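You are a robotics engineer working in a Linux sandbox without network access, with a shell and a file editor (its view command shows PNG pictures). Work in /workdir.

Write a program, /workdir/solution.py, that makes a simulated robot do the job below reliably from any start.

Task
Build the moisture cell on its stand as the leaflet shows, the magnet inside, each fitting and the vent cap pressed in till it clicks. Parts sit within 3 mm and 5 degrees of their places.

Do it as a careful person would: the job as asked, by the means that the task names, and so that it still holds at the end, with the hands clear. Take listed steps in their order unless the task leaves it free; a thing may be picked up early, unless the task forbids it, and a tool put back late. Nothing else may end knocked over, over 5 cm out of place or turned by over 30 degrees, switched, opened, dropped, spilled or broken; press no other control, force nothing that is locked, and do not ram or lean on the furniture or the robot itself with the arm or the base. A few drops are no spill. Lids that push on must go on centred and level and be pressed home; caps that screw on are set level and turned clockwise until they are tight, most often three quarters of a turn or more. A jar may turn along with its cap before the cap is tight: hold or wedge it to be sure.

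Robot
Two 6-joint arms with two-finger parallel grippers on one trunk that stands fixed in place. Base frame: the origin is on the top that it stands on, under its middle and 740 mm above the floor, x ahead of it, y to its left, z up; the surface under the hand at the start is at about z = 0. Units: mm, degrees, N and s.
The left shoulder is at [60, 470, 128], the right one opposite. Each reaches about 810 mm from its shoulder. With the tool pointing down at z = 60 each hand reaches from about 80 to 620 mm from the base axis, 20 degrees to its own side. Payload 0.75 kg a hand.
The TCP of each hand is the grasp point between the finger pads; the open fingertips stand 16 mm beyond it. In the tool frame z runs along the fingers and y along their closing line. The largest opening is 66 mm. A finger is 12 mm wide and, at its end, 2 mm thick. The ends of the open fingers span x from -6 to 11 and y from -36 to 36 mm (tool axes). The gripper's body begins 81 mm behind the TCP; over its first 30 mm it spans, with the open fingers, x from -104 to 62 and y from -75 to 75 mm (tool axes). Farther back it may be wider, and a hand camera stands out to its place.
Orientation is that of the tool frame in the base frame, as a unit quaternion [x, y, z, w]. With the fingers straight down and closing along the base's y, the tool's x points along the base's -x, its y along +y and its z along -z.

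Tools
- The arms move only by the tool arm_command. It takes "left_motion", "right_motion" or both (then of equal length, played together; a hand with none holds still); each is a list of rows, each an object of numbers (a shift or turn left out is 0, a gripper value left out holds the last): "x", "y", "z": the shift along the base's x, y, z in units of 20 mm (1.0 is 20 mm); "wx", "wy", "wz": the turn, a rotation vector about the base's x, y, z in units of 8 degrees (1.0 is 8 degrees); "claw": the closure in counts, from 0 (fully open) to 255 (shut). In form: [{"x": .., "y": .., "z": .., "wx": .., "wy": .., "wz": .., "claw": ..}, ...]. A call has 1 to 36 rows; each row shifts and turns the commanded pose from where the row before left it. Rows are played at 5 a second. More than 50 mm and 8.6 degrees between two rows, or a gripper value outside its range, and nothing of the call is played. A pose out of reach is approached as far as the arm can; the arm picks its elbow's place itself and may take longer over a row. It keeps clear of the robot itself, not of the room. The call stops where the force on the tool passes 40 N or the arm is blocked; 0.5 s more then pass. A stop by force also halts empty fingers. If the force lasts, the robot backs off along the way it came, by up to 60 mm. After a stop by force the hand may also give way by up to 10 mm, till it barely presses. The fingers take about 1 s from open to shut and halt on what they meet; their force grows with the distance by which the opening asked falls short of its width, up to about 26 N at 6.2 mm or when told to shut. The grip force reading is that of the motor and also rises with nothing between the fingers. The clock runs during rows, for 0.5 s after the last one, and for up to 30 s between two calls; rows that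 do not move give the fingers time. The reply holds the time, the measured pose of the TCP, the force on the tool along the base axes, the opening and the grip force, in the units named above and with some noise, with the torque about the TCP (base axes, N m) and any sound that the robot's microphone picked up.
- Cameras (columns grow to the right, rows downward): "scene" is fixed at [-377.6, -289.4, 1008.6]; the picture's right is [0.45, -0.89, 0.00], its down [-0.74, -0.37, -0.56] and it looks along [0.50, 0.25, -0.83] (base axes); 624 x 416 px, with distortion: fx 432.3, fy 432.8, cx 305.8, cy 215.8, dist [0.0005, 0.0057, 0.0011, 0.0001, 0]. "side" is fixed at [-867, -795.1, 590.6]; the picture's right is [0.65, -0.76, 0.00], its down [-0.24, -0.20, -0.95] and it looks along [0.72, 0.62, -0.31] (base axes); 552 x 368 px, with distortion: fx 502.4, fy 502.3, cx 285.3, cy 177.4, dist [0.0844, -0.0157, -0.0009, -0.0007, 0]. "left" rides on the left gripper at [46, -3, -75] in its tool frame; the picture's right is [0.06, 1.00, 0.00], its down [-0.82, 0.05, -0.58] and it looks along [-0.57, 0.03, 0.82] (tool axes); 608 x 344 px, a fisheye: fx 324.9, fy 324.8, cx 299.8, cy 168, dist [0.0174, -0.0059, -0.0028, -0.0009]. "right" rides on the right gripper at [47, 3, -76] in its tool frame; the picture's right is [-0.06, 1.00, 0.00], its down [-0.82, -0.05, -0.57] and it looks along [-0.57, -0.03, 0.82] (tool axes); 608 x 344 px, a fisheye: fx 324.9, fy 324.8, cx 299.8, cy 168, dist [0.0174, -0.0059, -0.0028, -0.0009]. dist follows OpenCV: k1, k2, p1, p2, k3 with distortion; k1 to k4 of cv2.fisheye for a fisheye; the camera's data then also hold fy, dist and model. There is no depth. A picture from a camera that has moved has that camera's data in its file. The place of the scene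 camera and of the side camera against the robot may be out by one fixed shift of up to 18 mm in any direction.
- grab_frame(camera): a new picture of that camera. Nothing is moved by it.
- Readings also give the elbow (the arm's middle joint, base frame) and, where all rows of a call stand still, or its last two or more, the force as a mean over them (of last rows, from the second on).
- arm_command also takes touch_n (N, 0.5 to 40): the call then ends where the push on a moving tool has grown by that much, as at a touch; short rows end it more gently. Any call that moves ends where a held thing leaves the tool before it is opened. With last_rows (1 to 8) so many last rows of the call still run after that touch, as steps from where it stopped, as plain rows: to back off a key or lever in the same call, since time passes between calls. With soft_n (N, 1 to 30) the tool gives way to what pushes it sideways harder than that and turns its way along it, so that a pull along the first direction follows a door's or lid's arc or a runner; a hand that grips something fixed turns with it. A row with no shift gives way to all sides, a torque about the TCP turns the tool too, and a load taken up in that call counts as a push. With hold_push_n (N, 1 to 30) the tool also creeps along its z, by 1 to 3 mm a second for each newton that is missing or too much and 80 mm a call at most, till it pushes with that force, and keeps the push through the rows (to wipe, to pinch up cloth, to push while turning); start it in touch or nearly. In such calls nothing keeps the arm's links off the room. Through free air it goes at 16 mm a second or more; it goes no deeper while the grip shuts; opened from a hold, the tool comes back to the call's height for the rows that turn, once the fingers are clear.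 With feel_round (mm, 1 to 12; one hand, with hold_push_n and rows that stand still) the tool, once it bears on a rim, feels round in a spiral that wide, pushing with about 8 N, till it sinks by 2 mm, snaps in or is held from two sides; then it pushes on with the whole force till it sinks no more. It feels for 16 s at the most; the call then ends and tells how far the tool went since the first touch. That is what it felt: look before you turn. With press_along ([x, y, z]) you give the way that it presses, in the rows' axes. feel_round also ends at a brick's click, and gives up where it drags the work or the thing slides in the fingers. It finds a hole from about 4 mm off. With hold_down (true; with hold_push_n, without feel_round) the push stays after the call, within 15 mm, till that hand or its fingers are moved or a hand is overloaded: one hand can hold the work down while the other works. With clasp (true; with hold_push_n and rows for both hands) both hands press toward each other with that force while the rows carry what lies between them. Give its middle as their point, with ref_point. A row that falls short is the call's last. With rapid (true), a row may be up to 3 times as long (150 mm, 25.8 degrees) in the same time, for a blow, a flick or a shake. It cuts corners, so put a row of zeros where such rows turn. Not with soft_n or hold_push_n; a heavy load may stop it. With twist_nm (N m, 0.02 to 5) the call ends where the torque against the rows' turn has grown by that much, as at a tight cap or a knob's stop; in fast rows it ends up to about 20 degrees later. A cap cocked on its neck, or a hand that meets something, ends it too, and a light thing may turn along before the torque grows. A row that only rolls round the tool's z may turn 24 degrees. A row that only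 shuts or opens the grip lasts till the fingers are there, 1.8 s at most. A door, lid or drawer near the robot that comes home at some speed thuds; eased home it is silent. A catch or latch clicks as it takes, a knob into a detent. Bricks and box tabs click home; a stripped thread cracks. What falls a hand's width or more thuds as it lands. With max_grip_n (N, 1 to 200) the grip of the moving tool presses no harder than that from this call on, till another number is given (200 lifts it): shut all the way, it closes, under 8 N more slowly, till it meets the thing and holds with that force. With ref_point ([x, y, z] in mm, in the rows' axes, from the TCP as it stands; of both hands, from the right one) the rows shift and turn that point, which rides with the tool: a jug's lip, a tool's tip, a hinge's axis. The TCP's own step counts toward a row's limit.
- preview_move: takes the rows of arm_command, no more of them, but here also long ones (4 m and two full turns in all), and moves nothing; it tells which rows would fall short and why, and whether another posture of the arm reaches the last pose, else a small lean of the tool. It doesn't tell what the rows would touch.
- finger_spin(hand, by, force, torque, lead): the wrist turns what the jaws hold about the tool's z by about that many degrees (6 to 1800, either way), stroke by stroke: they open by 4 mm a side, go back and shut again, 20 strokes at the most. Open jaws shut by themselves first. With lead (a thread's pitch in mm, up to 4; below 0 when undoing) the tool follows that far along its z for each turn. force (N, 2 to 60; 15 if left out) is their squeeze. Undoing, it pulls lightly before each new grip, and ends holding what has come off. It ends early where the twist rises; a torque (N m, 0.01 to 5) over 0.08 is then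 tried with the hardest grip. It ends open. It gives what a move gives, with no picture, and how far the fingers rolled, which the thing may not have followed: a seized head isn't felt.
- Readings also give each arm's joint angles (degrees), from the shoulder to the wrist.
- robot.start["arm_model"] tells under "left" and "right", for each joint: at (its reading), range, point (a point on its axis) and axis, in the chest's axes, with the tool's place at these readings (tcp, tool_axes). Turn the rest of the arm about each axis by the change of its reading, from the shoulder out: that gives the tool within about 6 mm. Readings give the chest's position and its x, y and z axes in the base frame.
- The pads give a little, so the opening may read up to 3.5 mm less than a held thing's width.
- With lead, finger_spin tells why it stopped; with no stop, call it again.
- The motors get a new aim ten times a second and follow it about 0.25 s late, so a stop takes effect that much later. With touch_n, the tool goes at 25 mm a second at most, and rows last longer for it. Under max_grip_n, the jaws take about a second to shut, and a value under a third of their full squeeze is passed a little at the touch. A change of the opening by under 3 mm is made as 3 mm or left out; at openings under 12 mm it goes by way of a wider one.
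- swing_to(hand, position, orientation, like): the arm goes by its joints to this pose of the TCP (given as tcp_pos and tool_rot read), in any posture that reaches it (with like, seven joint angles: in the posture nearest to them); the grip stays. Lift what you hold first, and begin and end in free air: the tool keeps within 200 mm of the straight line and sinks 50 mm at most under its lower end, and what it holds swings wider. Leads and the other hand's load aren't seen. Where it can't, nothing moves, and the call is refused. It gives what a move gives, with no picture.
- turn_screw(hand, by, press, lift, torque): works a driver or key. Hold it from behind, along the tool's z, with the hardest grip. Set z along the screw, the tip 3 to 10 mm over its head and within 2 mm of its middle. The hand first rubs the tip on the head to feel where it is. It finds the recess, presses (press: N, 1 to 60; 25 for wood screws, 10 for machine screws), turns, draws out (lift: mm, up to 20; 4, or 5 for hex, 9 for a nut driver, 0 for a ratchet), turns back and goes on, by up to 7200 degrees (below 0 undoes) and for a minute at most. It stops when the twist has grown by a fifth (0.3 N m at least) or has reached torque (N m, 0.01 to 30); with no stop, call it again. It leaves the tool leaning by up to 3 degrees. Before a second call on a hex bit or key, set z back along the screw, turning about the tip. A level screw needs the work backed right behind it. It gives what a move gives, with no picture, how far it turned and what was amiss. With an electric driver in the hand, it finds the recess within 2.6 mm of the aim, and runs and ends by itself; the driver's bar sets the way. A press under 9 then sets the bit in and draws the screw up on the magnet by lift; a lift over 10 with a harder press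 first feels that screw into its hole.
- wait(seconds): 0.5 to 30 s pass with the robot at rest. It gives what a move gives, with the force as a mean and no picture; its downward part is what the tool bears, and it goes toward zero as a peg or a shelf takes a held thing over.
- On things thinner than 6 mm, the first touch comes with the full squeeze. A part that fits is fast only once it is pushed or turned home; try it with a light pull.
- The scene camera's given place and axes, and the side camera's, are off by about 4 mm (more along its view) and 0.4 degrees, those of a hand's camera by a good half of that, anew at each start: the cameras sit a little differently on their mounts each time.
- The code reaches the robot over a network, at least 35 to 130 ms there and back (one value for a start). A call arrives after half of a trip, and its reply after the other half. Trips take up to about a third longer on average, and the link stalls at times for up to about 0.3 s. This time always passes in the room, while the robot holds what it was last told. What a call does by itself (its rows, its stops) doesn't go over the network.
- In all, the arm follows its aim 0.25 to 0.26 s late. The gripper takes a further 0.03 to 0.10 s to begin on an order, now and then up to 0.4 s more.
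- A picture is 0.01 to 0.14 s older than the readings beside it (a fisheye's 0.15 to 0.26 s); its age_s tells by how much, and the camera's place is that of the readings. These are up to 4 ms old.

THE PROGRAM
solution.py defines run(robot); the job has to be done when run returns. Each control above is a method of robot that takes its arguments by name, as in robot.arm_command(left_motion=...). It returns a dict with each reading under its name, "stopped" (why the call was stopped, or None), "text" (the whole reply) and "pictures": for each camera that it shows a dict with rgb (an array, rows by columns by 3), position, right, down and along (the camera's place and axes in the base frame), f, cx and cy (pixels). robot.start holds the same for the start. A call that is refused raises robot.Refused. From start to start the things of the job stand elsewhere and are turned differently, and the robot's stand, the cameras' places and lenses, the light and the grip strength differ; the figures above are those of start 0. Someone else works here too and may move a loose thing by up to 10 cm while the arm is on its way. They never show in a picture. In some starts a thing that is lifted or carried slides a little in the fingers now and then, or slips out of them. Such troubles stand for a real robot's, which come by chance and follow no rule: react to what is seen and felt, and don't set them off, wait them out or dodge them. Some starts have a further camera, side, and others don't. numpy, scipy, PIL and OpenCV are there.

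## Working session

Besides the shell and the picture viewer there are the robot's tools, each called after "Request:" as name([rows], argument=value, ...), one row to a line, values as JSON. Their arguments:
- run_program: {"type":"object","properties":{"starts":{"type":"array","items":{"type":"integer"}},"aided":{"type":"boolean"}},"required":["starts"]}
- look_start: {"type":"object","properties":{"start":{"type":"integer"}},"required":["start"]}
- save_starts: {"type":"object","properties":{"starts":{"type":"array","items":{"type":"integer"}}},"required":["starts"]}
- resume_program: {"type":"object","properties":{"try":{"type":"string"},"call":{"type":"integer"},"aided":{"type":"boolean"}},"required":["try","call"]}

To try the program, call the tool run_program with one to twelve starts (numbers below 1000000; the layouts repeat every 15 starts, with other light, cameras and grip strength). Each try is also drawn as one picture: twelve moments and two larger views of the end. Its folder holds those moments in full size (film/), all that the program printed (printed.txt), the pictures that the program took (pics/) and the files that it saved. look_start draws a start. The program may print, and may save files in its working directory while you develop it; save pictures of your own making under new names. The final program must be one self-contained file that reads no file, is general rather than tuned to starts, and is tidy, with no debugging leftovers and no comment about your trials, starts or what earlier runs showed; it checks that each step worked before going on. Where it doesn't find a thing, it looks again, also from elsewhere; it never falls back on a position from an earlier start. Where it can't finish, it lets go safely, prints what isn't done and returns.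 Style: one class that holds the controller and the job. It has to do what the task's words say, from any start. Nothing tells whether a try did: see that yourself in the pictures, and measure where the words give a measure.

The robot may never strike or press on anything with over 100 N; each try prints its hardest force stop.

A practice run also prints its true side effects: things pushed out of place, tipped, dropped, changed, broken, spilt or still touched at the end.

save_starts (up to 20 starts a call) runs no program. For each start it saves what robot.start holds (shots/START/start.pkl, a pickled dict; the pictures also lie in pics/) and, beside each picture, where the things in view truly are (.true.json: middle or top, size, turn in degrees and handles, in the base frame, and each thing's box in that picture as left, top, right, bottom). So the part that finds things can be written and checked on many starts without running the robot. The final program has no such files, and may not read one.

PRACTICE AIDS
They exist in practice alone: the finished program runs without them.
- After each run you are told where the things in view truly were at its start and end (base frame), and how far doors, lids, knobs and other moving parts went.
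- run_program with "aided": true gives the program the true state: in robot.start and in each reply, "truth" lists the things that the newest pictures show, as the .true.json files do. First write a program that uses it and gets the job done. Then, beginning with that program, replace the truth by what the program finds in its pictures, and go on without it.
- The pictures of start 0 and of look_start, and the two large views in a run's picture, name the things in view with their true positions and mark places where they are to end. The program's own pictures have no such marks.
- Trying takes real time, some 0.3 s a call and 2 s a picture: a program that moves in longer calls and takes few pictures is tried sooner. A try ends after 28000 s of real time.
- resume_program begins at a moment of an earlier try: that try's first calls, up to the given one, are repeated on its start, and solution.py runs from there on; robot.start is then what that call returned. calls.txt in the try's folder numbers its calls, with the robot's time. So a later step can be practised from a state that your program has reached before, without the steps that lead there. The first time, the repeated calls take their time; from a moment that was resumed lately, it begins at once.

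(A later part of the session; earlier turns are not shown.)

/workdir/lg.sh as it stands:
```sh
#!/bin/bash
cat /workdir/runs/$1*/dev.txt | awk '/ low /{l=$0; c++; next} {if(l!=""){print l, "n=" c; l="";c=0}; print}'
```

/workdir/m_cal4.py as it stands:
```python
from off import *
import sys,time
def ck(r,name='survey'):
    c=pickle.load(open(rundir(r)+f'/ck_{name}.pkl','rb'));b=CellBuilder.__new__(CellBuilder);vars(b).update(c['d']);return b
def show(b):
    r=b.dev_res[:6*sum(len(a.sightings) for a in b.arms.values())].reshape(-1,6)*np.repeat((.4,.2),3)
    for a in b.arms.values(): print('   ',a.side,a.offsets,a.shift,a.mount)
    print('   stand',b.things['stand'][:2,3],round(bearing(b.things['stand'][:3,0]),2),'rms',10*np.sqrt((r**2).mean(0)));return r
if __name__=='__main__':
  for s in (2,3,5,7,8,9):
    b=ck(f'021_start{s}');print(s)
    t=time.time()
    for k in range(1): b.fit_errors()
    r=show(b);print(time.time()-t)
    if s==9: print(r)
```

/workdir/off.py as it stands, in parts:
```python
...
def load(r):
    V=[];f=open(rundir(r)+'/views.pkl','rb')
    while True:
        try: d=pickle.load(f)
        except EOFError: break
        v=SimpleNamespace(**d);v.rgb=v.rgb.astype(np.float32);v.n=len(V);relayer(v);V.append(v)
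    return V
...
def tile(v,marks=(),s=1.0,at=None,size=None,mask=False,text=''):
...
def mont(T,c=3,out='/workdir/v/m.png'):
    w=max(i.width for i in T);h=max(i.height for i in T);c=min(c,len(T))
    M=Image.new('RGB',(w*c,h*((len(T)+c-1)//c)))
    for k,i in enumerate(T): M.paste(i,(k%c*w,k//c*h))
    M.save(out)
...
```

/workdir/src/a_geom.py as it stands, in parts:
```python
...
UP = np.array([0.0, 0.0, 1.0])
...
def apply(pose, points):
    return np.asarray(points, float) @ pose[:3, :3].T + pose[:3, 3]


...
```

```bash
cd /workdir; ./lg.sh 029 | grep -v 'candidates.*\[\]$' | grep 'RESULT\|BLOCK\|rebase\|SHORT\|SLID\|PUT\|LOST\|FAIL\|^plan\|no plan' | cut -c1-150; ./lg.sh 029 | sed -n '/RESULT drying/,$p' | cut -c1-200 | head -70
```

```text
   rebase 328 right [-1.3  0.5  6.3] q2 74.64
plan septum stopper right 44.41 [  50.8   41.7   70.8    4.0   92.6 -167.5] lean 28.0 16.0
   rebase 351 right [-1.4 -0.1 -2.9] q2 109.75
  BLOCKED 11.17 start 12.0 aside (0, 0)
  BLOCKED 11.57 start 12.0 aside (0, 1.3)
   rebase 393 right [ 1.6  0.6  3.3] q2 50.65
RESULT septum stopper True
plan dosing tip right 35.43 [ 36.4  46.7  63.3   6.1  98.6  15.2] lean 32.0 16.0
RESULT dosing tip True
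plan drain tip right 39.57 [ 26.9  27.4  99.4   2.6  82.6   7.8] lean 32.0 16.0
  load 22 [-0.1 -0.6 -0.7  0.1 -0.0  0.0] 0.33 | [-0.2 -0.6 -3.2 -0.1  0.6 -0.5] 0.78 SLID
RESULT drain tip True
plan platinum electrode right 44.88 [  46.3   21.2  112.8   55.2   37.0 -100.9] lean 38.0 16.0
RESULT platinum electrode True
plan drying tube right 48.87 [  11.2   23.9  104.8    1.4   80.8    5.9] lean 32.0 22.0
RESULT drying tube True
plan vent cap right 50.05 [106.4   6.3 129.5 -42.9  28.3  81.8] lean 28.0 24
  BLOCKED 5.82 start 8 aside (0, 0)
  BLOCKED 5.65 start 8 aside (0, 1.3)
  BLOCKED 5.54 start 8 aside (0, -1.3)
  BLOCKED 5.63 start 8 aside (1.3, 0)
  BLOCKED 5.66 start 8 aside (-1.3, 0)
  BLOCKED 5.76 start 8 aside (0, 2.6)
  BLOCKED 5.41 start 8 aside (0, -2.6)
  BLOCKED 5.78 start 8 aside (0, 0)
  PUT BACK 22.0 [  60.0 -120.0    8.0]
plan vent cap right 19.58 [106.8   5.9 137.0 -66.3  30.5 -66.3] lean 36.0 24
   rebase 876 right [ 1.5 -3.5  0.4] q2 137.78
  TAKE FAILED
plan vent cap right 19.64 [106.8   6.0 137.0 -66.4  30.4 -66.3] lean 36.0 24
  TAKE FAILED
plan vent cap right 19.7 [106.7   5.9 137.0 -66.4  30.3 -66.3] lean 36.0 24
  TAKE FAILED
plan vent cap right 19.62 [106.7   5.8 137.1 -66.4  30.3 -66.4] lean 36.0 24
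   SHORT 903 right hand out of reach, approached as far as the arm can: row 8 (row 8: the arm would meet the robot's body; short by 1.0 mm and 3.0 deg
   rebase 903 right [-21.0 -17.7  14.9] q2 98.33
  TAKE FAILED
   SHORT 904 right hand out of reach, approached as far as the arm can: row 4 (row 4: the arm would meet the robot's body; short by 10.0 mm and 1.0 de
   rebase 904 right [-19.9 -16.6  15.6] q2 98.09
   SHORT 905 right hand out of reach, approached as far as the arm can: row 2 (row 2: the arm would meet the robot's body; short by 7.0 mm and 1.0 deg
   rebase 905 right [-40.5 -40.9 -16.2] q2 98.05
plan vent cap right 19.84 [106.7   5.9 137.0 -66.4  30.3 -66.5] lean 36.0 24
   SHORT 916 right hand out of reach, approached as far as the arm can: row 8 (row 8: the arm would meet the robot's body; short by 1.0 mm and 3.0 deg
   rebase 916 right [-18.2 -15.3   9.9] q2 98.33
  TAKE FAILED
   SHORT 917 right hand out of reach, approached as far as the arm can: row 4 (row 4: the arm would meet the robot's body; short by 8.0 mm and 1.0 deg
   rebase 917 right [-20.2 -11.9  18.4] q2 97.29
   SHORT 918 right hand out of reach, approached as far as the arm can: row 2 (row 2: the arm would meet the robot's body; short by 7.0 mm and 1.0 deg
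   rebase 918 right [-40.7 -36.1 -13.4] q2 97.24
plan vent cap right 19.72 [106.7   5.9 137.1 -66.5  30.2 -66.4] lean 36.0 24
   SHORT 928 right hand out of reach, approached as far as the arm can: row 8 (row 8: the arm would meet the robot's body; short by 1.0 mm and 3.0 deg
   rebase 928 right [-18.3 -14.8  10.0] q2 98.06
  TAKE FAILED
   SHORT 929 right hand out of reach, approached as far as the arm can: row 4 (row 4: the arm would meet the robot's body; short by 8.0 mm and 1.0 deg
   rebase 929 right [-19.8 -12.1  20.2] q2 97.05
   SHORT 930 right hand out of reach, approached as far as the arm can: row 2 (row 2: the arm would meet the robot's body; short by 7.0 mm and 1.0 deg
   rebase 930 right [-40.2 -36.4 -11.6] q2 97.01
plan vent cap right 19.64 [106.7   6.0 137.1 -66.7  30.2 -66.3] lean 36.0 24
   SHORT 940 right hand out of reach, approached as far as the arm can: row 8 (row 8: the arm would meet the robot's body; short by 1.0 mm and 3.0 deg
   rebase 940 right [-17.1 -14.4   9.8] q2 97.7
  TAKE FAILED
   SHORT 941 right hand out of reach, approached as far as the arm can: row 4 (row 4: the arm would meet the robot's body; short by 8.0 mm and 1.0 deg
   rebase 941 right [-20.6 -12.6  21.2] q2 97.19
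   SHORT 942 right hand out of reach, approached as far as the arm can: row 2 (row 2: the arm would meet the robot's body; short by 6.0 mm and 1.0 deg
   rebase 942 right [-41.7 -35.8 -11.8] q2 96.76
RESULT vent cap False
   SHORT 944 right hand out of reach, approached as far as the arm can: row 2 (row 2: the arm would meet the robot's body; short by 4.0 mm and 0.0 deg
   rebase 944 right [-198.6  355.1 -256.7] q2 97.68
RESULT drying tube True
== checkpoint drying tube 683 t 1267.0 real 517.17
  sight vent cap [-20.0 -14.2  -0.0] 0 match 0.3 sight 1.0 view 41 [0.3, 0.3, 0.29, 0.41]
  candidates vent cap [(0.3, [231.0, 176.0, 12.0], 90), (0.3, [141.0, 264.0, 12.0], 90), (0.2, [21.0, -100.0, 12.0], 90), (0.2, [22.0, -97.0, 15.0], 180)]
  sight vent cap [-11.8  13.5   0.0] 90 match 0.0 sight 1.0 view 43 [0.0, 0.0, 0.0, 0.0]
  sight vent cap [-12.2 -25.3  -0.0] 90 match 0.0 sight 1.0 view 44 [0.0, 0.0, 0.0, 0.0]
  candidates vent cap [(0.5, [133.0, 175.0, 12.0], 90), (0.3, [23.0, -101.0, 15.0], 180), (0.3, [21.0, -101.0, 12.0], 90), (0.2, [137.0, 174.0, 15.0], 180)]
  sight vent cap [-6.8 -0.7  0.0] 90 match 0.0 sight 1.0 view 46 [0.0, 0.0, 0.0, 0.0]
  sight vent cap [ 0.5 -0.3 -7.0] 0 match 0.72 sight 1.0 view 47 [0.82, 0.72, 0.5, 0.82]
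  sight vent cap [-0.1  0.7 -0.0] 0 match 0.78 sight 1.0 view 48 [0.78]
  holder [(array([  51.4, -226.8]), 90, np.float64(0.81), np.float64(0.65)), (array([  50.9, -227.0]), -90, np.float64(0.56), np.float64(0.6))]
  confirm vent cap [  23.6 -100.8    5.8] 0 0 0.74 over -2.24
plan vent cap right 50.05 [106.4   6.3 129.5 -42.9  28.3  81.8] lean 28.0 24
  sight vent cap [-3.2 -3.2 -0.0] 0 match 0.6 sight 1.0 view 49 [0.6]
       low [20.3  8.2 -4.4] [ 0.5  0.6  2.2] n=6
  grip miss [-1.3 -1.4  1.2 -0.3 -0.2  0.4] moved [ 0.4  0.7  0.2 -0.4  0.3 -0.3] op 22.6
  placing 25.07 0.0
      T 721 vent cap true-believed [ 9.2  5.1  1.3] tilt 180 bel 0.08
  cell 50 [-0.3  0.4  0.1 -0.0  0.0 -0.4] 0.84 0.5
  load 50 [-0.2 -0.6 -0.4  0.1 -0.0 -0.0] 0.48 | [-0.2 -0.9 -0.4 -0.3  0.2 -0.4] 0.44 
       low [  0.8   3.2  33.2] [ 1.2  5.1  5.8] n=10
  BLOCKED 5.82 start 8 aside (0, 0)
      T 738 vent cap true-believed [ 12.5   1.3   1.7] tilt 179 bel 0.67
  cell 51 [ 0.0  0.0  0.0  0.0  0.0  0.0] 0.0 0.0
  load 51 [-0.1  0.4  0.2 -0.1  0.0 -0.0] 0.35 | [ -0.1   0.1 -10.3   0.1  -0.0   0.1] 0.34 
       low [ 3.4 -3.5 31.5] [ 0.0  9.3  7.7] n=11
  BLOCKED 5.65 start 8 aside (0, 1.3)
      T 754 vent cap true-believed [ 12.5   0.7   1.7] tilt 179 bel 0.15
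  cell 52 [ 0.0  0.0  0.0  0.0  0.0  0.0] 0.0 0.0
  load 52 [-0.1  0.5 -0.3 -0.1 -0.0  0.0] 0.52 | [ -0.6  -0.6 -12.8  -0.2   0.4  -0.2] 0.41 
       low [ 6.8 -6.8 30.4] [-0.2  9.4  7.6] n=11
  BLOCKED 5.54 start 8 aside (0, -1.3)
      T 770 vent cap true-believed [ 12.1   0.8   1.3] tilt 180 bel 0.19
  cell 53 [ 0.0  0.0  0.0  0.0  0.0  0.0] 0.0 0.0
  load 53 [-0.1  0.5 -0.4 -0.0 -0.0  0.0] 0.56 | [-0.1  0.8 -0.3  0.4  0.1  0.4] 0.56 
       low [ 1.4 -5.5 31.3] [ 0.9  9.6  6.2] n=9
  BLOCKED 5.63 start 8 aside (1.3, 0)
      T 781 vent cap true-believed [ 12.2   1.2   1.8] tilt 180 bel 0.13
  cell 54 [ 0.0  0.0  0.0  0.0  0.0  0.0] 0.0 0.0
  load 54 [-0.1  0.5 -0.3 -0.1 -0.0  0.0] 0.56 | [ 0.4  0.7 -0.7  0.2 -0.4  0.3] 0.56 
       low [-0.3  0.3 31.6] [ 0.2  8.2  6.0] n=11
  BLOCKED 5.66 start 8 aside (-1.3, 0)
      T 796 vent cap true-believed [ 11.8   1.2   1.7] tilt 180 bel 0.28
  cell 55 [ 0.0  0.0  0.0  0.0  0.0  0.0] 0.0 0.0
  load 55 [-0.1  0.5 -0.4 -0.1 -0.0 -0.0] 0.52 | [ 0.4  0.7 -0.8  0.2 -0.4  0.3] 0.56 
       low [-1.7 -4.0 32.6] [-0.1  8.7  5.3] n=10
  BLOCKED 5.76 start 8 aside (0, 2.6)
      T 811 vent cap true-believed [ 11.7   1.3   1.7] tilt 180 bel 0.19
  cell 56 [ 0.0  0.0  0.0  0.0  0.0  0.0] 0.0 0.0
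  load 56 [-0.0  0.3 -0.2 -0.0 -0.0 -0.0] 0.52 | [ 0.1  0.7 -0.1  0.3 -0.3  0.4] 0.5 
       low [ 5.0 -6.6 29.1] [ 0.0  9.3  8.8] n=12
  BLOCKED 5.41 start 8 aside (0, -2.6)
      T 831 vent cap true-believed [ 11.8   1.1   2.0] tilt 179 bel 0.28
  cell 57 [ 0.0  0.0  0.0  0.0  0.0  0.0] 0.0 0.0
  load 57 [-0.0  0.4 -0.1 -0.0 -0.0  0.0] 0.48 | [ 0.5  0.8 -0.4  0.3 -0.4  0.4] 0.5 
       low [ 2.0 -6.9 32.8] [  0.3  10.3   5.6] n=10
  BLOCKED 5.78 start 8 aside (0, 0)
  PUT BACK 22.0 [  60.0 -120.0    8.0]
      T 851 vent cap true-believed [ 12.3   4.1   1.4] tilt 180 bel 0.45
  cell 58 [ 0.0  0.0  0.0  0.0  0.0  0.0] 0.0 0.0
  load 58 [-0.0 -0.4 -0.1  0.1 -0.0  0.0] 0.56 | [-0.1 -0.9 -0.0 -0.3  0.0 -0.4] 0.56 
       low [ 0.6 -1.4 -1.7] [-0.2  0.9  2.0] n=12
  sight vent cap [ 4.7  3.0  7.0] 180 match 0.77 sight 1.0 view 59 [0.65, 0.65, 0.47, 0.77]
  sight vent cap [-0.3 -0.4 -0.0] 180 match 1.0 sight 1.0 view 60 [1.0]
  holder [(array([110.3, -37.9]), 0, np.float64(0.21), np.float64(0.71)), (array([112.9, -37.9]), 180, np.float64(0.22), np.float64(0.79))]
  holder [(array([108.4,  -2.9]), 90, np.float64(0.26), np.float64(1.0)), (array([108.3,  -2.9]), -90, np.float64(0.29), np.float64(1.0))]
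  confirm vent cap [  64.6 -117.4   15.5] 180 180 0.86 over 0.48
plan vent cap right 19.58 [106.8   5.9 137.0 -66.3  30.5 -66.3] lean 36.0 24
   rebase 876 right [ 1.5 -3.5  0.4] q2 137.78
  sight vent cap [-1.1  0.4  0.0] 180 match 0.77 sight 1.0 view 61 [0.77]
```

```bash
cd /workdir; cat > /tmp/t7.py <<'E'
from m_cal4 import *
T=[]
V=load('029')
for n,c in ((47,(23,-101,12)),(48,(23,-101,12)),(49,(23,-101,12)),(59,(64,-117,12)),(60,(64,-117,12)),(61,(64,-117,12))): T.append(tile(V[n],s=4,at=np.array(c,float),size=62 if n not in(49,61) else 62))
V=load('027')
for n in (32,33): T.append(tile(V[n],s=4,at=np.array((18,-152,12.)),size=62))
for r in ('026_start33','026_start35','026_start40','026_start42','024_start23'):
    V=[v for v in load(r) if v.tag=='vent cap'][:2]
    for v in V: T.append(tile(v,s=4,at=apply(V[1].things['vent cap'],UP*6),size=62,text=r[-2:]))
mont(T,6)
E
PYTHONPATH=.:$PYTHONPATH python3 /tmp/t7.py; grep -h "sight vent cap" runs/026*/dev.txt | awk '{print $(NF-4)}' | sort | uniq -c | tr '\n' ' '
```

```text
      2 0.0       2 0.94      27 1.0 
```

View /workdir/v/m.png

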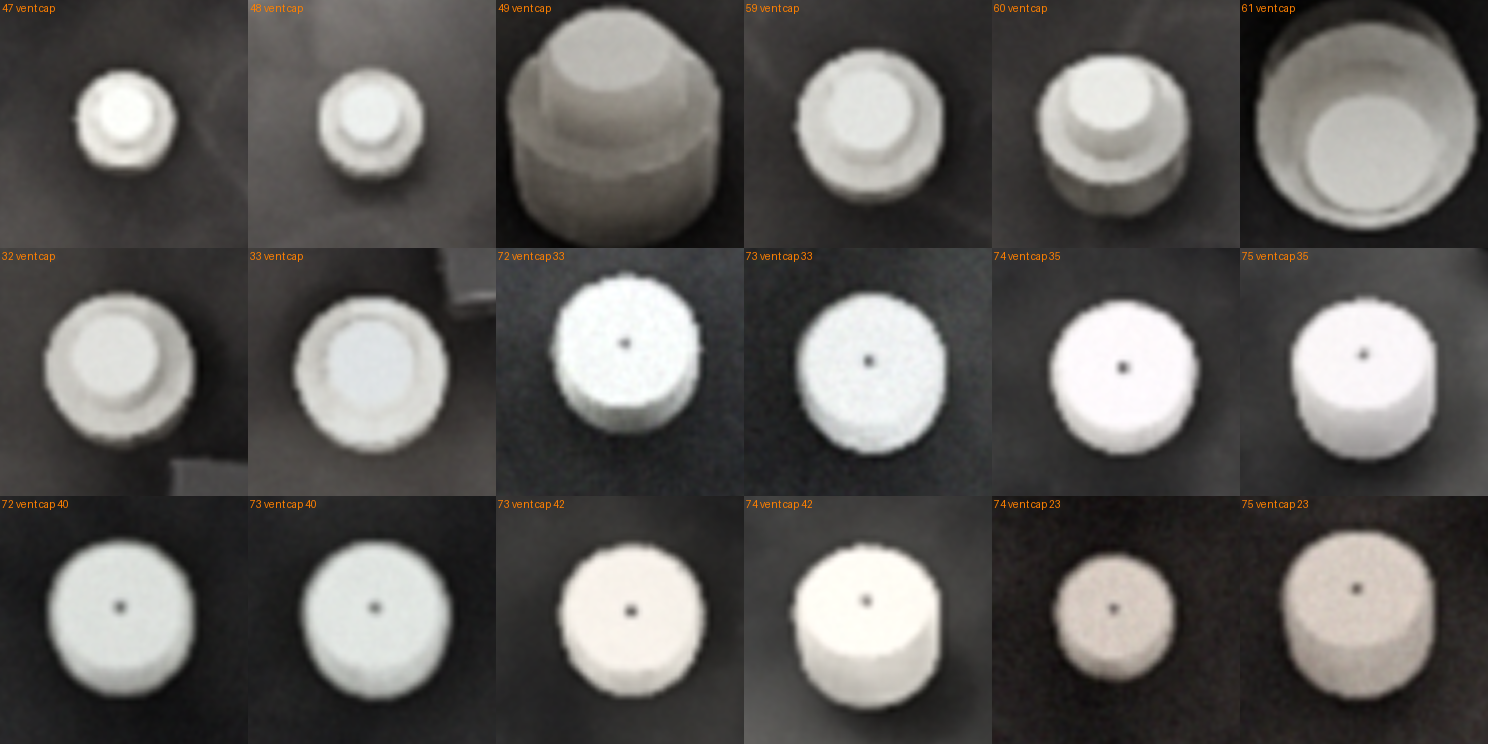

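```bash
cd /workdir; wc -l src/*.py; cat src/a_geom.py src/b_vision.py
```

```text
  212 src/a_geom.py
  249 src/b_vision.py
  574 src/c_things.py
  169 src/d_control.py
  190 src/e_route.py
  170 src/f_find.py
  192 src/g_handle.py
  211 src/h_place.py
 1967 total
"""Builds the moisture cell: vessel, magnet, lid, five fittings and vent cap.

Poses are 4 x 4 matrices in the base frame; units are mm, degrees and N.
"""
from types import SimpleNamespace

import cv2
import numpy as np
from scipy.ndimage import map_coordinates
from scipy.spatial.transform import Rotation

UP = np.array([0.0, 0.0, 1.0])


# ---------------------------------------------------------------- poses

def turn(vector):
    """Rotation matrix of a rotation vector in degrees."""
    return cv2.Rodrigues(np.radians(np.asarray(vector, float)))[0]


def turn_of(rotation):
    """Rotation vector, in degrees, of a rotation matrix."""
    return Rotation.from_matrix(rotation).as_rotvec(degrees=True)


def about_z(angle):
    c, s = np.cos(np.radians(angle)), np.sin(np.radians(angle))
    return np.array([[c, -s, 0], [s, c, 0], [0, 0, 1]])


def about_y(angle):
    c, s = np.cos(np.radians(angle)), np.sin(np.radians(angle))
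    return np.array([[c, 0, s], [0, 1, 0], [-s, 0, c]])


def frame(place=(0, 0, 0), rotation=np.eye(3)):
    pose = np.eye(4)
    pose[:3, :3], pose[:3, 3] = rotation, place
    return pose


def upright(place, yaw=0.0, tilt=0.0):
    """The pose of a thing that stands, or with a tilt of 90 or 180 degrees lies or is turned over."""
    return frame(place, about_z(yaw) @ about_y(tilt))


def tool_at(place, heading, lean):
    """Tool pose whose fingers point down, leaning forward along a heading."""
    return frame(place, about_z(heading) @ about_y(180 - lean))


def inverse(pose):
    return frame(-pose[:3, :3].T @ pose[:3, 3], pose[:3, :3].T)


def apply(pose, points):
    return np.asarray(points, float) @ pose[:3, :3].T + pose[:3, 3]


def shifted(pose, shift):
    return frame(pose[:3, 3] + shift, pose[:3, :3])


def nudged(pose, twist):
    """The pose after a shift and a turn, both given in its own axes."""
    return pose @ frame(twist[:3], turn(twist[3:6]))


def twist_between(start, end):
    step = inverse(start) @ end
    return np.r_[step[:3, 3], turn_of(step[:3, :3])]


def unit(vectors):
    vectors = np.asarray(vectors, float)
    return vectors / (np.linalg.norm(vectors, axis=-1, keepdims=True) + 1e-12)


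def length(vector):
    return float(np.linalg.norm(vector))


def bearing(vector):
    return float(np.degrees(np.arctan2(vector[1], vector[0])))


def wrapped(angle):
    return (angle + 180) % 360 - 180


def tilt_of(pose):
    return float(np.degrees(np.arccos(np.clip(pose[2, 2], -1, 1))))


def stance_of(pose):
    """The tilt to the nearest 90 degrees."""
    return 90 * round(tilt_of(pose) / 90)


def levelled(pose):
    return upright(pose[:3, 3], bearing(pose[:3, 2 if stance_of(pose) == 90 else 0]), stance_of(pose))


def eased(count):
    """Fractions of a way that starts and ends gently."""
    return (1 - np.cos(np.pi * np.arange(1, count + 1) / count)) / 2


def improved(misses, x, spread, widths):
    """Steps x toward small misses, heeding less those over a width; x itself is expected within its spread."""
    for width in widths:
        miss = misses(x)
        slopes = np.array([(misses(x + 0.01 * e) - miss) / 0.01 for e in np.eye(len(x))])
        weighted = slopes / (1 + (miss / width) ** 2)
        x = x - np.linalg.solve(weighted @ slopes.T + np.diag(spread ** -2), weighted @ miss + x / spread ** 2)
    return x


# ---------------------------------------------------------------- arms

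JOINTS = [0, 1, 3, 4, 5, 6]
STIFFNESS = np.array([0.75, 4.6, 4.0, 1.4, 2.5, 0.18])     # N m a degree
CAMERA_IN_TOOL = {
    'left': frame((47.05, -2.8, -75.7), turn((-28.1, -26.45, 83.62))),
    'right': frame((47.05, 2.8, -75.7), turn((-26.85, -28.5, 90.2))),
}


def make_arm(side, start):
    """The measures and the state of one arm."""
    model = start['arm_model'][side]
    shoulder, elbow, wrist = (np.array(model['point'][j], float) for j in (1, 3, 5))
    upper, handed = elbow - shoulder, np.sign(model['axis'][0][2])
    outward = upper @ about_z(handed * model['at'][0])[:, 0]
    limits = np.array(model['range'], float)[JOINTS]
    return SimpleNamespace(
        side=side, shoulder=shoulder + UP * start['chest position'][2],
        upper=length(upper), fore=length(wrist - elbow), hand=length(model['tcp'] - wrist),
        bend=np.degrees(np.arctan2(outward, upper[2])) - model['at'][1],
        low=limits[:, 0], high=limits[:, 1], signs=np.array([handed, 1, 1, handed, 1, handed]),
        offsets=np.zeros(6), shift=np.zeros(3), mount=np.zeros(6), sightings=[], fingertips=None,
        read=None, joints=None, opening=None, aim=None, lag=np.zeros(6), way=np.zeros(6),
        load=None, grasp=None)


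def links(arm, q):
    """Elbow, wrist and tool pose at the joint angles q."""
    waist = about_z(q[0])
    elbow = arm.shoulder + arm.upper * (waist @ about_y(q[1] + arm.bend))[:, 2]
    fore = waist @ about_y(q[1] + q[2])
    wrist = elbow + arm.fore * fore[:, 2]
    tool = fore @ about_z(q[3]) @ about_y(q[4]) @ about_z(q[5])
    return elbow, wrist, frame(wrist + arm.hand * tool[:, 2], tool)


def forward(arm, q):
    return links(arm, q)[2]


def backward(arm, pose, bent=1):
    """Joint angles for a tool pose, elbow up; None where it is out of reach."""
    wrist = pose[:3, 3] - arm.hand * pose[:3, 2] - arm.shoulder
    span = length(wrist)
    if not 60 < span < arm.upper + arm.fore - 0.5:
        return None
    slope = np.degrees(np.arccos(wrist[2] / span))
    at_shoulder, at_wrist = (
        np.degrees(np.arccos((span ** 2 + a ** 2 - b ** 2) / (2 * span * a)))
        for a, b in ((arm.upper, arm.fore), (arm.fore, arm.upper)))
    waist, lift = bearing(wrist), slope - at_shoulder - arm.bend
    rest = (about_z(waist) @ about_y(slope + at_wrist)).T @ pose[:3, :3]
    roll = bearing(bent * rest[:2, 2])
    pitch = bent * np.degrees(np.arccos(np.clip(rest[2, 2], -1, 1)))
    spin = bearing((about_z(roll) @ about_y(pitch)).T @ rest[:, 0])
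    return np.array([waist, lift, slope + at_wrist - lift, roll, pitch, spin])


def true_pose(arm, q):
    """Where the tool really is when the joints read q."""
    return shifted(forward(arm, q + arm.offsets), arm.shift)


def joints_for(arm, pose, spare=3.0):
    """Joint readings that put the tool truly at the pose; None outside their ranges."""
    q = backward(arm, shifted(pose, -arm.shift))
    if q is None:
        return None
    q = q - arm.offsets
    inside = np.all(q > arm.low + spare) and np.all(q < arm.high - spare)
    return q if inside and q[4] > 5 + spare and q[2] > 26 + spare else None


def lead(arm, q):
    """How far each joint's command has to lie beyond q, for its sag and its friction."""
    elbow, wrist, _ = links(arm, q)
    load = (0.006 * elbow + 0.013 * wrist - 0.019 * arm.shoulder) @ about_z(q[0])[:, 0]
    sag = np.array([0, -0.16 * (load - 2.5), 0, 0, 0, 0])
    return arm.lag + sag + arm.way * np.array([0.3, 0.2 + 0.08 * abs(load), 0.4, 0.12, 0.1, 0.1])


def levers(arm, q, spot):
    """How far a spot that rides with the tool goes for one degree of each joint."""
    here = apply(true_pose(arm, q), spot)
    return np.array([(apply(true_pose(arm, q + 0.1 * e), spot) - here) / 0.1 for e in np.eye(6)]).T


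def corrected(arm, q, pose):
    """A pose reported by the robot, with the arm's known errors taken out."""
    return true_pose(arm, q) @ inverse(forward(arm, q)) @ pose


# ---------------------------------------------------------------- cameras

GREY, COLOUR, EITHER = 0, 1, 2      # EITHER is grey, whichever side of the edge is the bright one


def make_view(picture):
    """A picture with its camera's data and the layers in which edges are sought."""
    u, _, vt = np.linalg.svd(np.array([picture[k] for k in ('right', 'down', 'along')], float).T)
    rgb = np.asarray(picture['rgb'], np.float32)
    layers = [cv2.GaussianBlur(a, (0, 0), 0.6) for a in (rgb.mean(2), np.ptp(rgb, axis=2))]
    return SimpleNamespace(
        pose=frame(picture['position'], u @ vt), rgb=rgb, layers=np.array(layers + layers[:1]),
        focal=np.array([picture['f'], picture.get('fy', picture['f'])], float),
        middle=np.array([picture['cx'], picture['cy']], float),
        dist=np.array(picture.get('dist', np.zeros(5)), float),
        fisheye=picture.get('model') == 'fisheye', free=np.ones(rgb.shape[:2], np.uint8))


def project(view, points):
    """Pixels of points given in the base frame."""
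    q = (np.asarray(points, float) - view.pose[:3, 3]) @ view.pose[:3, :3]
    k = view.dist
    if view.fisheye:
        r = np.hypot(q[..., 0], q[..., 1]) + 1e-9
        t = np.minimum(np.arctan2(r, q[..., 2]), 1.45)
        t2 = t * t
        flat = q[..., :2] * (t * (1 + t2 * (k[0] + t2 * (k[1] + t2 * (k[2] + t2 * k[3])))) / r)[..., None]
    else:
        flat = np.clip(q[..., :2] / np.maximum(q[..., 2:], 1.0), -1.2, 1.2)
        r2 = (flat ** 2).sum(-1, keepdims=True)
        flat = flat * (1 + r2 * (k[0] + r2 * k[1]))
    return flat * view.focal + view.middle


def ray(view, pixel):
    """Unit direction, in the base frame, in which a pixel looks."""
    flat = (np.asarray(pixel, float) - view.middle) / view.focal
    bent = np.linalg.norm(flat, axis=-1, keepdims=True) + 1e-9
    t, k = bent, view.dist
    for _ in range(6):
        t2 = t * t
        t = bent / (1 + t2 * (k[0] + t2 * (k[1] + view.fisheye * t2 * (k[2] + t2 * k[3]))))
    t = t if view.fisheye else np.arctan(t)
    return np.concatenate([flat / bent * np.sin(t), np.cos(t)], -1) @ view.pose[:3, :3].T


def at_height(view, pixel, z):
    """The point at height z that a pixel shows."""
    way = ray(view, pixel)
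    return view.pose[:3, 3] + way * (z - view.pose[2, 3]) / np.minimum(way[..., 2:], -1e-3)


def crossing(eyes, places):
    """The point nearest to the lines of sight from some eyes through some places."""
    across = [np.eye(3) - np.outer(way, way) for way in unit(np.subtract(places, eyes))]
    stay = 1e-4 * np.eye(3)
    return np.linalg.solve(sum(across) + stay, sum(a @ eye for a, eye in zip(across, eyes)) + stay @ places[-1])


def pick(image, pixels):
    """Values of an image at the nearest pixels."""
    at = np.rint(pixels).astype(int)
    return image[np.clip(at[..., 1], 0, image.shape[0] - 1), np.clip(at[..., 0], 0, image.shape[1] - 1)]


def shown(view, pixels):
    """Which pixels lie in the picture and are not behind the fingers."""
    size = np.array(view.free.shape[::-1])
    return np.all((pixels > 2) & (pixels < size - 3), -1) & (pick(view.free, pixels) > 0)


def hide(view, points, margin=4):
    """Marks as hidden what lies behind the convex body with these corners."""
    hull = cv2.convexHull(np.rint(project(view, points)).astype(np.int32))
    cv2.fillConvexPoly(view.free, hull, 0)
    if margin:
        cv2.polylines(view.free, [hull], True, 0, 2 * margin)


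# ---------------------------------------------------------------- outlines
# An outline is an array with one row a point: its place, the way from the bright
# side to the dark side, the way along the edge, and the layer that shows the edge.

def outline(places, normals, tangents, layer=GREY):
    places, normals, tangents = np.broadcast_arrays(places, normals, tangents)
    return np.c_[places, normals, tangents, np.full(len(places), layer)]


def edge(start, end, normal, count, layer=GREY):
    start, end = np.array(start, float), np.array(end, float)
    places = start + (end - start) * np.linspace(0.08, 0.92, count)[:, None]
    return outline(places, np.array(normal, float), unit(end - start), layer)


def rim(middle, radius, eye, part, count, sign=1, share=0.85, layer=GREY):
    """The 'near' or the 'far' arc of a level circle, or 'all' of it; sign 1 is bright inside."""
    away = eye[:2] - middle[:2]
    half = np.arccos(min(1.0, radius / (length(away) + 1e-9)))
    offset, span = {'near': (0, half * share), 'far': (np.pi, (np.pi - half) * share),
                    'all': (0, np.pi * (1 - 1 / count))}[part]
    angles = np.arctan2(away[1], away[0]) + offset + np.linspace(-span, span, count)
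    radial = np.c_[np.cos(angles), np.sin(angles), np.zeros(count)]
    return outline(np.array(middle) + radius * radial, sign * radial, np.cross(UP, radial), layer)


def flanks(foot, radius, height, eye, count, sign=1, layer=GREY):
    """The two straight edges of an upright cylinder."""
    away = eye[:2] - foot[:2]
    half = np.degrees(np.arccos(min(1.0, radius / (length(away) + 1e-9))))
    radials = [about_z(bearing(away) + s * half)[:, 0] for s in (-1, 1)]
    return np.vstack([edge(foot + radius * r, foot + radius * r + UP * height, sign * r, count, layer)
                      for r in radials])


def box_outline(low, high, rounding, eye, count):
    """The outer edges of a bright box with rounded edges."""
    bounds = np.array([low, high], float) + [[rounding], [-rounding]]
    parts = []
    for along in range(3):
        i, j = (k for k in range(3) if k != along)
        for si, sj in ((0, 0), (0, 1), (1, 0), (1, 1)):
            faces = [(eye[k] - bounds[s, k]) * (2 * s - 1) > 0 for k, s in ((i, si), (j, sj))]
            if faces[0] != faces[1]:
                ends = bounds.copy()
                ends[:, i], ends[:, j] = bounds[si, i], bounds[sj, j]
                normal = unit(np.cross(ends[1] - ends[0], ends[0] - eye))
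                normal *= np.sign(normal @ (ends[0] - bounds.mean(0)))
                parts.append(edge(*(ends + rounding * normal), normal, count))
    return np.vstack(parts)


def drawn(view, shape, pose):
    """A shape's outline in a view: its rows, their pixels and their normals in the picture."""
    rows = shape(apply(inverse(pose), view.pose[:3, 3]))
    pixels, across, along = project(view, apply(pose, [
        rows[:, :3], rows[:, :3] + 0.1 * rows[:, 3:6], rows[:, :3] + 0.1 * rows[:, 6:9]]))
    normals = unit((along - pixels)[:, ::-1] * [-1, 1])
    normals *= np.where(((across - pixels) * normals).sum(1) < 0, -1, 1)[:, None]
    return rows, pixels, normals


def trace(view, shape, pose, reach, contrast):
    """Finds the edges within reach pixels of a shape's outline."""
    rows, pixels, normals = drawn(view, shape, pose)
    steps = np.arange(-reach - 0.5, reach + 0.51, 0.25)
    probes = pixels[:, None] + steps[:, None] * normals[:, None]
    layer = np.broadcast_to(rows[:, 9:], probes.shape[:2])
    values = map_coordinates(view.layers, [layer, probes[..., 1], probes[..., 0]], order=1, mode='nearest')
    fall = values[:, :-4] - values[:, 4:]
    fall = np.where(rows[:, 9:] == EITHER, abs(fall), fall)
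    best, peak = fall.argmax(1), fall.max(1)
    weights = np.clip(fall - 0.6 * peak[:, None], 0, None) * (abs(np.arange(fall.shape[1]) - best[:, None]) <= 6)
    offsets = (weights * steps[2:-2]).sum(1) / (weights.sum(1) + 1e-9)
    offsets -= 0.2 * (rows[:, 9] == GREY)       # bright areas bleed a little into dark ones
    visible = shown(view, pixels)
    good = visible & (peak > contrast) & (best > 0) & (best < fall.shape[1] - 1)
    return SimpleNamespace(view=view, points=rows[good, :3], normals=normals[good], visible=visible.sum(),
                           pixels=(pixels + offsets[:, None] * normals)[good], total=len(rows))


def fit(views, shape, guess, spread, reaches=(6, 4, 2, 2), contrast=10, prior=None):
    """Fits a shape's pose to the edges in some views.

    spread holds the expected error of the prior pose, as shifts and turns in its own axes.
    The result tells the pose, how much of the outline is in sight and how much of that matches.
    """
    prior = guess if prior is None else prior
    spread = np.maximum(np.array(spread, float), 1e-3)
    twist = twist_between(prior, guess)

    def misses(twist):
        pose = nudged(prior, twist)
        return np.concatenate([((project(t.view, apply(pose, t.points)) - t.pixels) * t.normals).sum(1)
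                               for t in traces])

    for reach in reaches:
        traces = [trace(v, shape, nudged(prior, twist), reach, contrast) for v in views]
        twist = improved(misses, twist, spread, (reach / 2, reach / 4, reach / 5))
    pose, visible = nudged(prior, twist), sum(t.visible for t in traces)
    slack = 0.6 + 0.4 * np.concatenate([
        t.view.focal[0] / np.linalg.norm(apply(pose, t.points) - t.view.pose[:3, 3], axis=1) for t in traces])
    return SimpleNamespace(pose=pose, sight=visible / sum(t.total for t in traces),
                           match=(abs(misses(twist)) < slack).sum() / max(visible, 8))


def slopes_of(layer, blur, floor):
    """Directions in which a layer darkens, of length near 1 wherever it clearly does."""
    down, right = np.gradient(cv2.GaussianBlur(layer, (0, 0), blur))
    return -np.dstack([right, down]) / (np.hypot(right, down) + floor)[..., None]


def align(view, shape, guesses, reach, step=2):
    """Slides the outline of each guess over the picture; gives the best guess, moved to its best place."""
    slopes = np.array([slopes_of(layer, step, 4) * view.free[..., None] for layer in view.layers])
    slopes[:, [0, -1]] = slopes[:, :, [0, -1]] = 0
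    steps = np.arange(-reach, reach + 1, step)
    moves = np.dstack(np.meshgrid(steps, steps)).reshape(-1, 2)
    best = (-np.inf,)
    for guess in guesses:
        rows, pixels, normals = drawn(view, shape, guess)
        at = np.rint(pixels).astype(int) + moves[:, None]
        found = slopes[rows[:, 9].astype(int), np.clip(at[..., 1], 0, slopes.shape[1] - 1),
                       np.clip(at[..., 0], 0, slopes.shape[2] - 1)]
        agreement = (found * normals).sum(2)
        scores = np.where(rows[:, 9] == EITHER, abs(agreement), agreement).mean(1)
        if scores.max() > best[0]:
            best = (scores.max(), guess, apply(guess, rows[:, :3].mean(0)), moves[scores.argmax()])
    _, guess, middle, move = best
    eye = view.pose[:3, 3]
    swing = turn(np.degrees(np.cross(unit(middle - eye), ray(view, project(view, middle) + move))))
    return frame(eye + swing @ (guess[:3, 3] - eye), swing @ guess[:3, :3])


BENCH = (-90.0, 520.0, -560.0, 600.0)


def spotted(views, rows, yaws, count, scale=2.0, floor=8.0):
    """The upright poses on the bench at which a level outline best matches the edges in some views."""
    xs, ys = np.arange(*BENCH[:2], scale), np.arange(*BENCH[2:], scale)
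    plane = np.dstack([*np.meshgrid(xs, ys), np.full((len(ys), len(xs)), rows[0, 2])])
    slopes, sights = 0, 0
    for view in views:
        pixels = project(view, plane).astype(np.float32)
        visible = shown(view, pixels)[..., None]
        flat = cv2.remap(view.layers[GREY], pixels, None, cv2.INTER_LINEAR)
        slopes = slopes + visible * slopes_of(flat, 0.9, floor)
        sights = sights + visible
    slopes = (slopes / np.maximum(sights, min(len(views), 3))).astype(np.float32)
    half = int(np.hypot(rows[:, 0], rows[:, 1]).max() / scale) + 3
    scores = []
    for yaw in yaws:
        kernel = np.zeros((2 * half + 1, 2 * half + 1, 2), np.float32)
        at = np.rint(rows[:, :3] @ about_z(yaw).T / scale).astype(int) + half
        np.add.at(kernel, (at[:, 1], at[:, 0]), (rows[:, 3:6] @ about_z(yaw).T)[:, :2] / len(rows))
        kernel = cv2.GaussianBlur(kernel, (0, 0), 0.7)
        scores.append(sum(cv2.filter2D(slopes[..., k], -1, kernel[..., k], borderType=0) for k in (0, 1)))
    best, scores, poses = np.argmax(scores, 0), np.max(scores, 0), []
    for _ in range(count):
        row, column = np.unravel_index(scores.argmax(), scores.shape)
        if scores[row, column] > 0.15:
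            poses.append(upright(plane[row, column] * [1, 1, 0], yaws[best[row, column]]))
        cv2.circle(scores, (int(column), int(row)), half // 2, 0, -1)
    return poses


def circles(views, z, radii, count):
    """Places on the bench over which level circles show at height z; a negative radius is dark inside."""
    rows = np.vstack([rim(UP * z, abs(radius), UP, 'all', 120, np.sign(radius)) for radius in radii])
    return [pose[:3, 3] for pose in spotted(views, rows, [0], count)]
```

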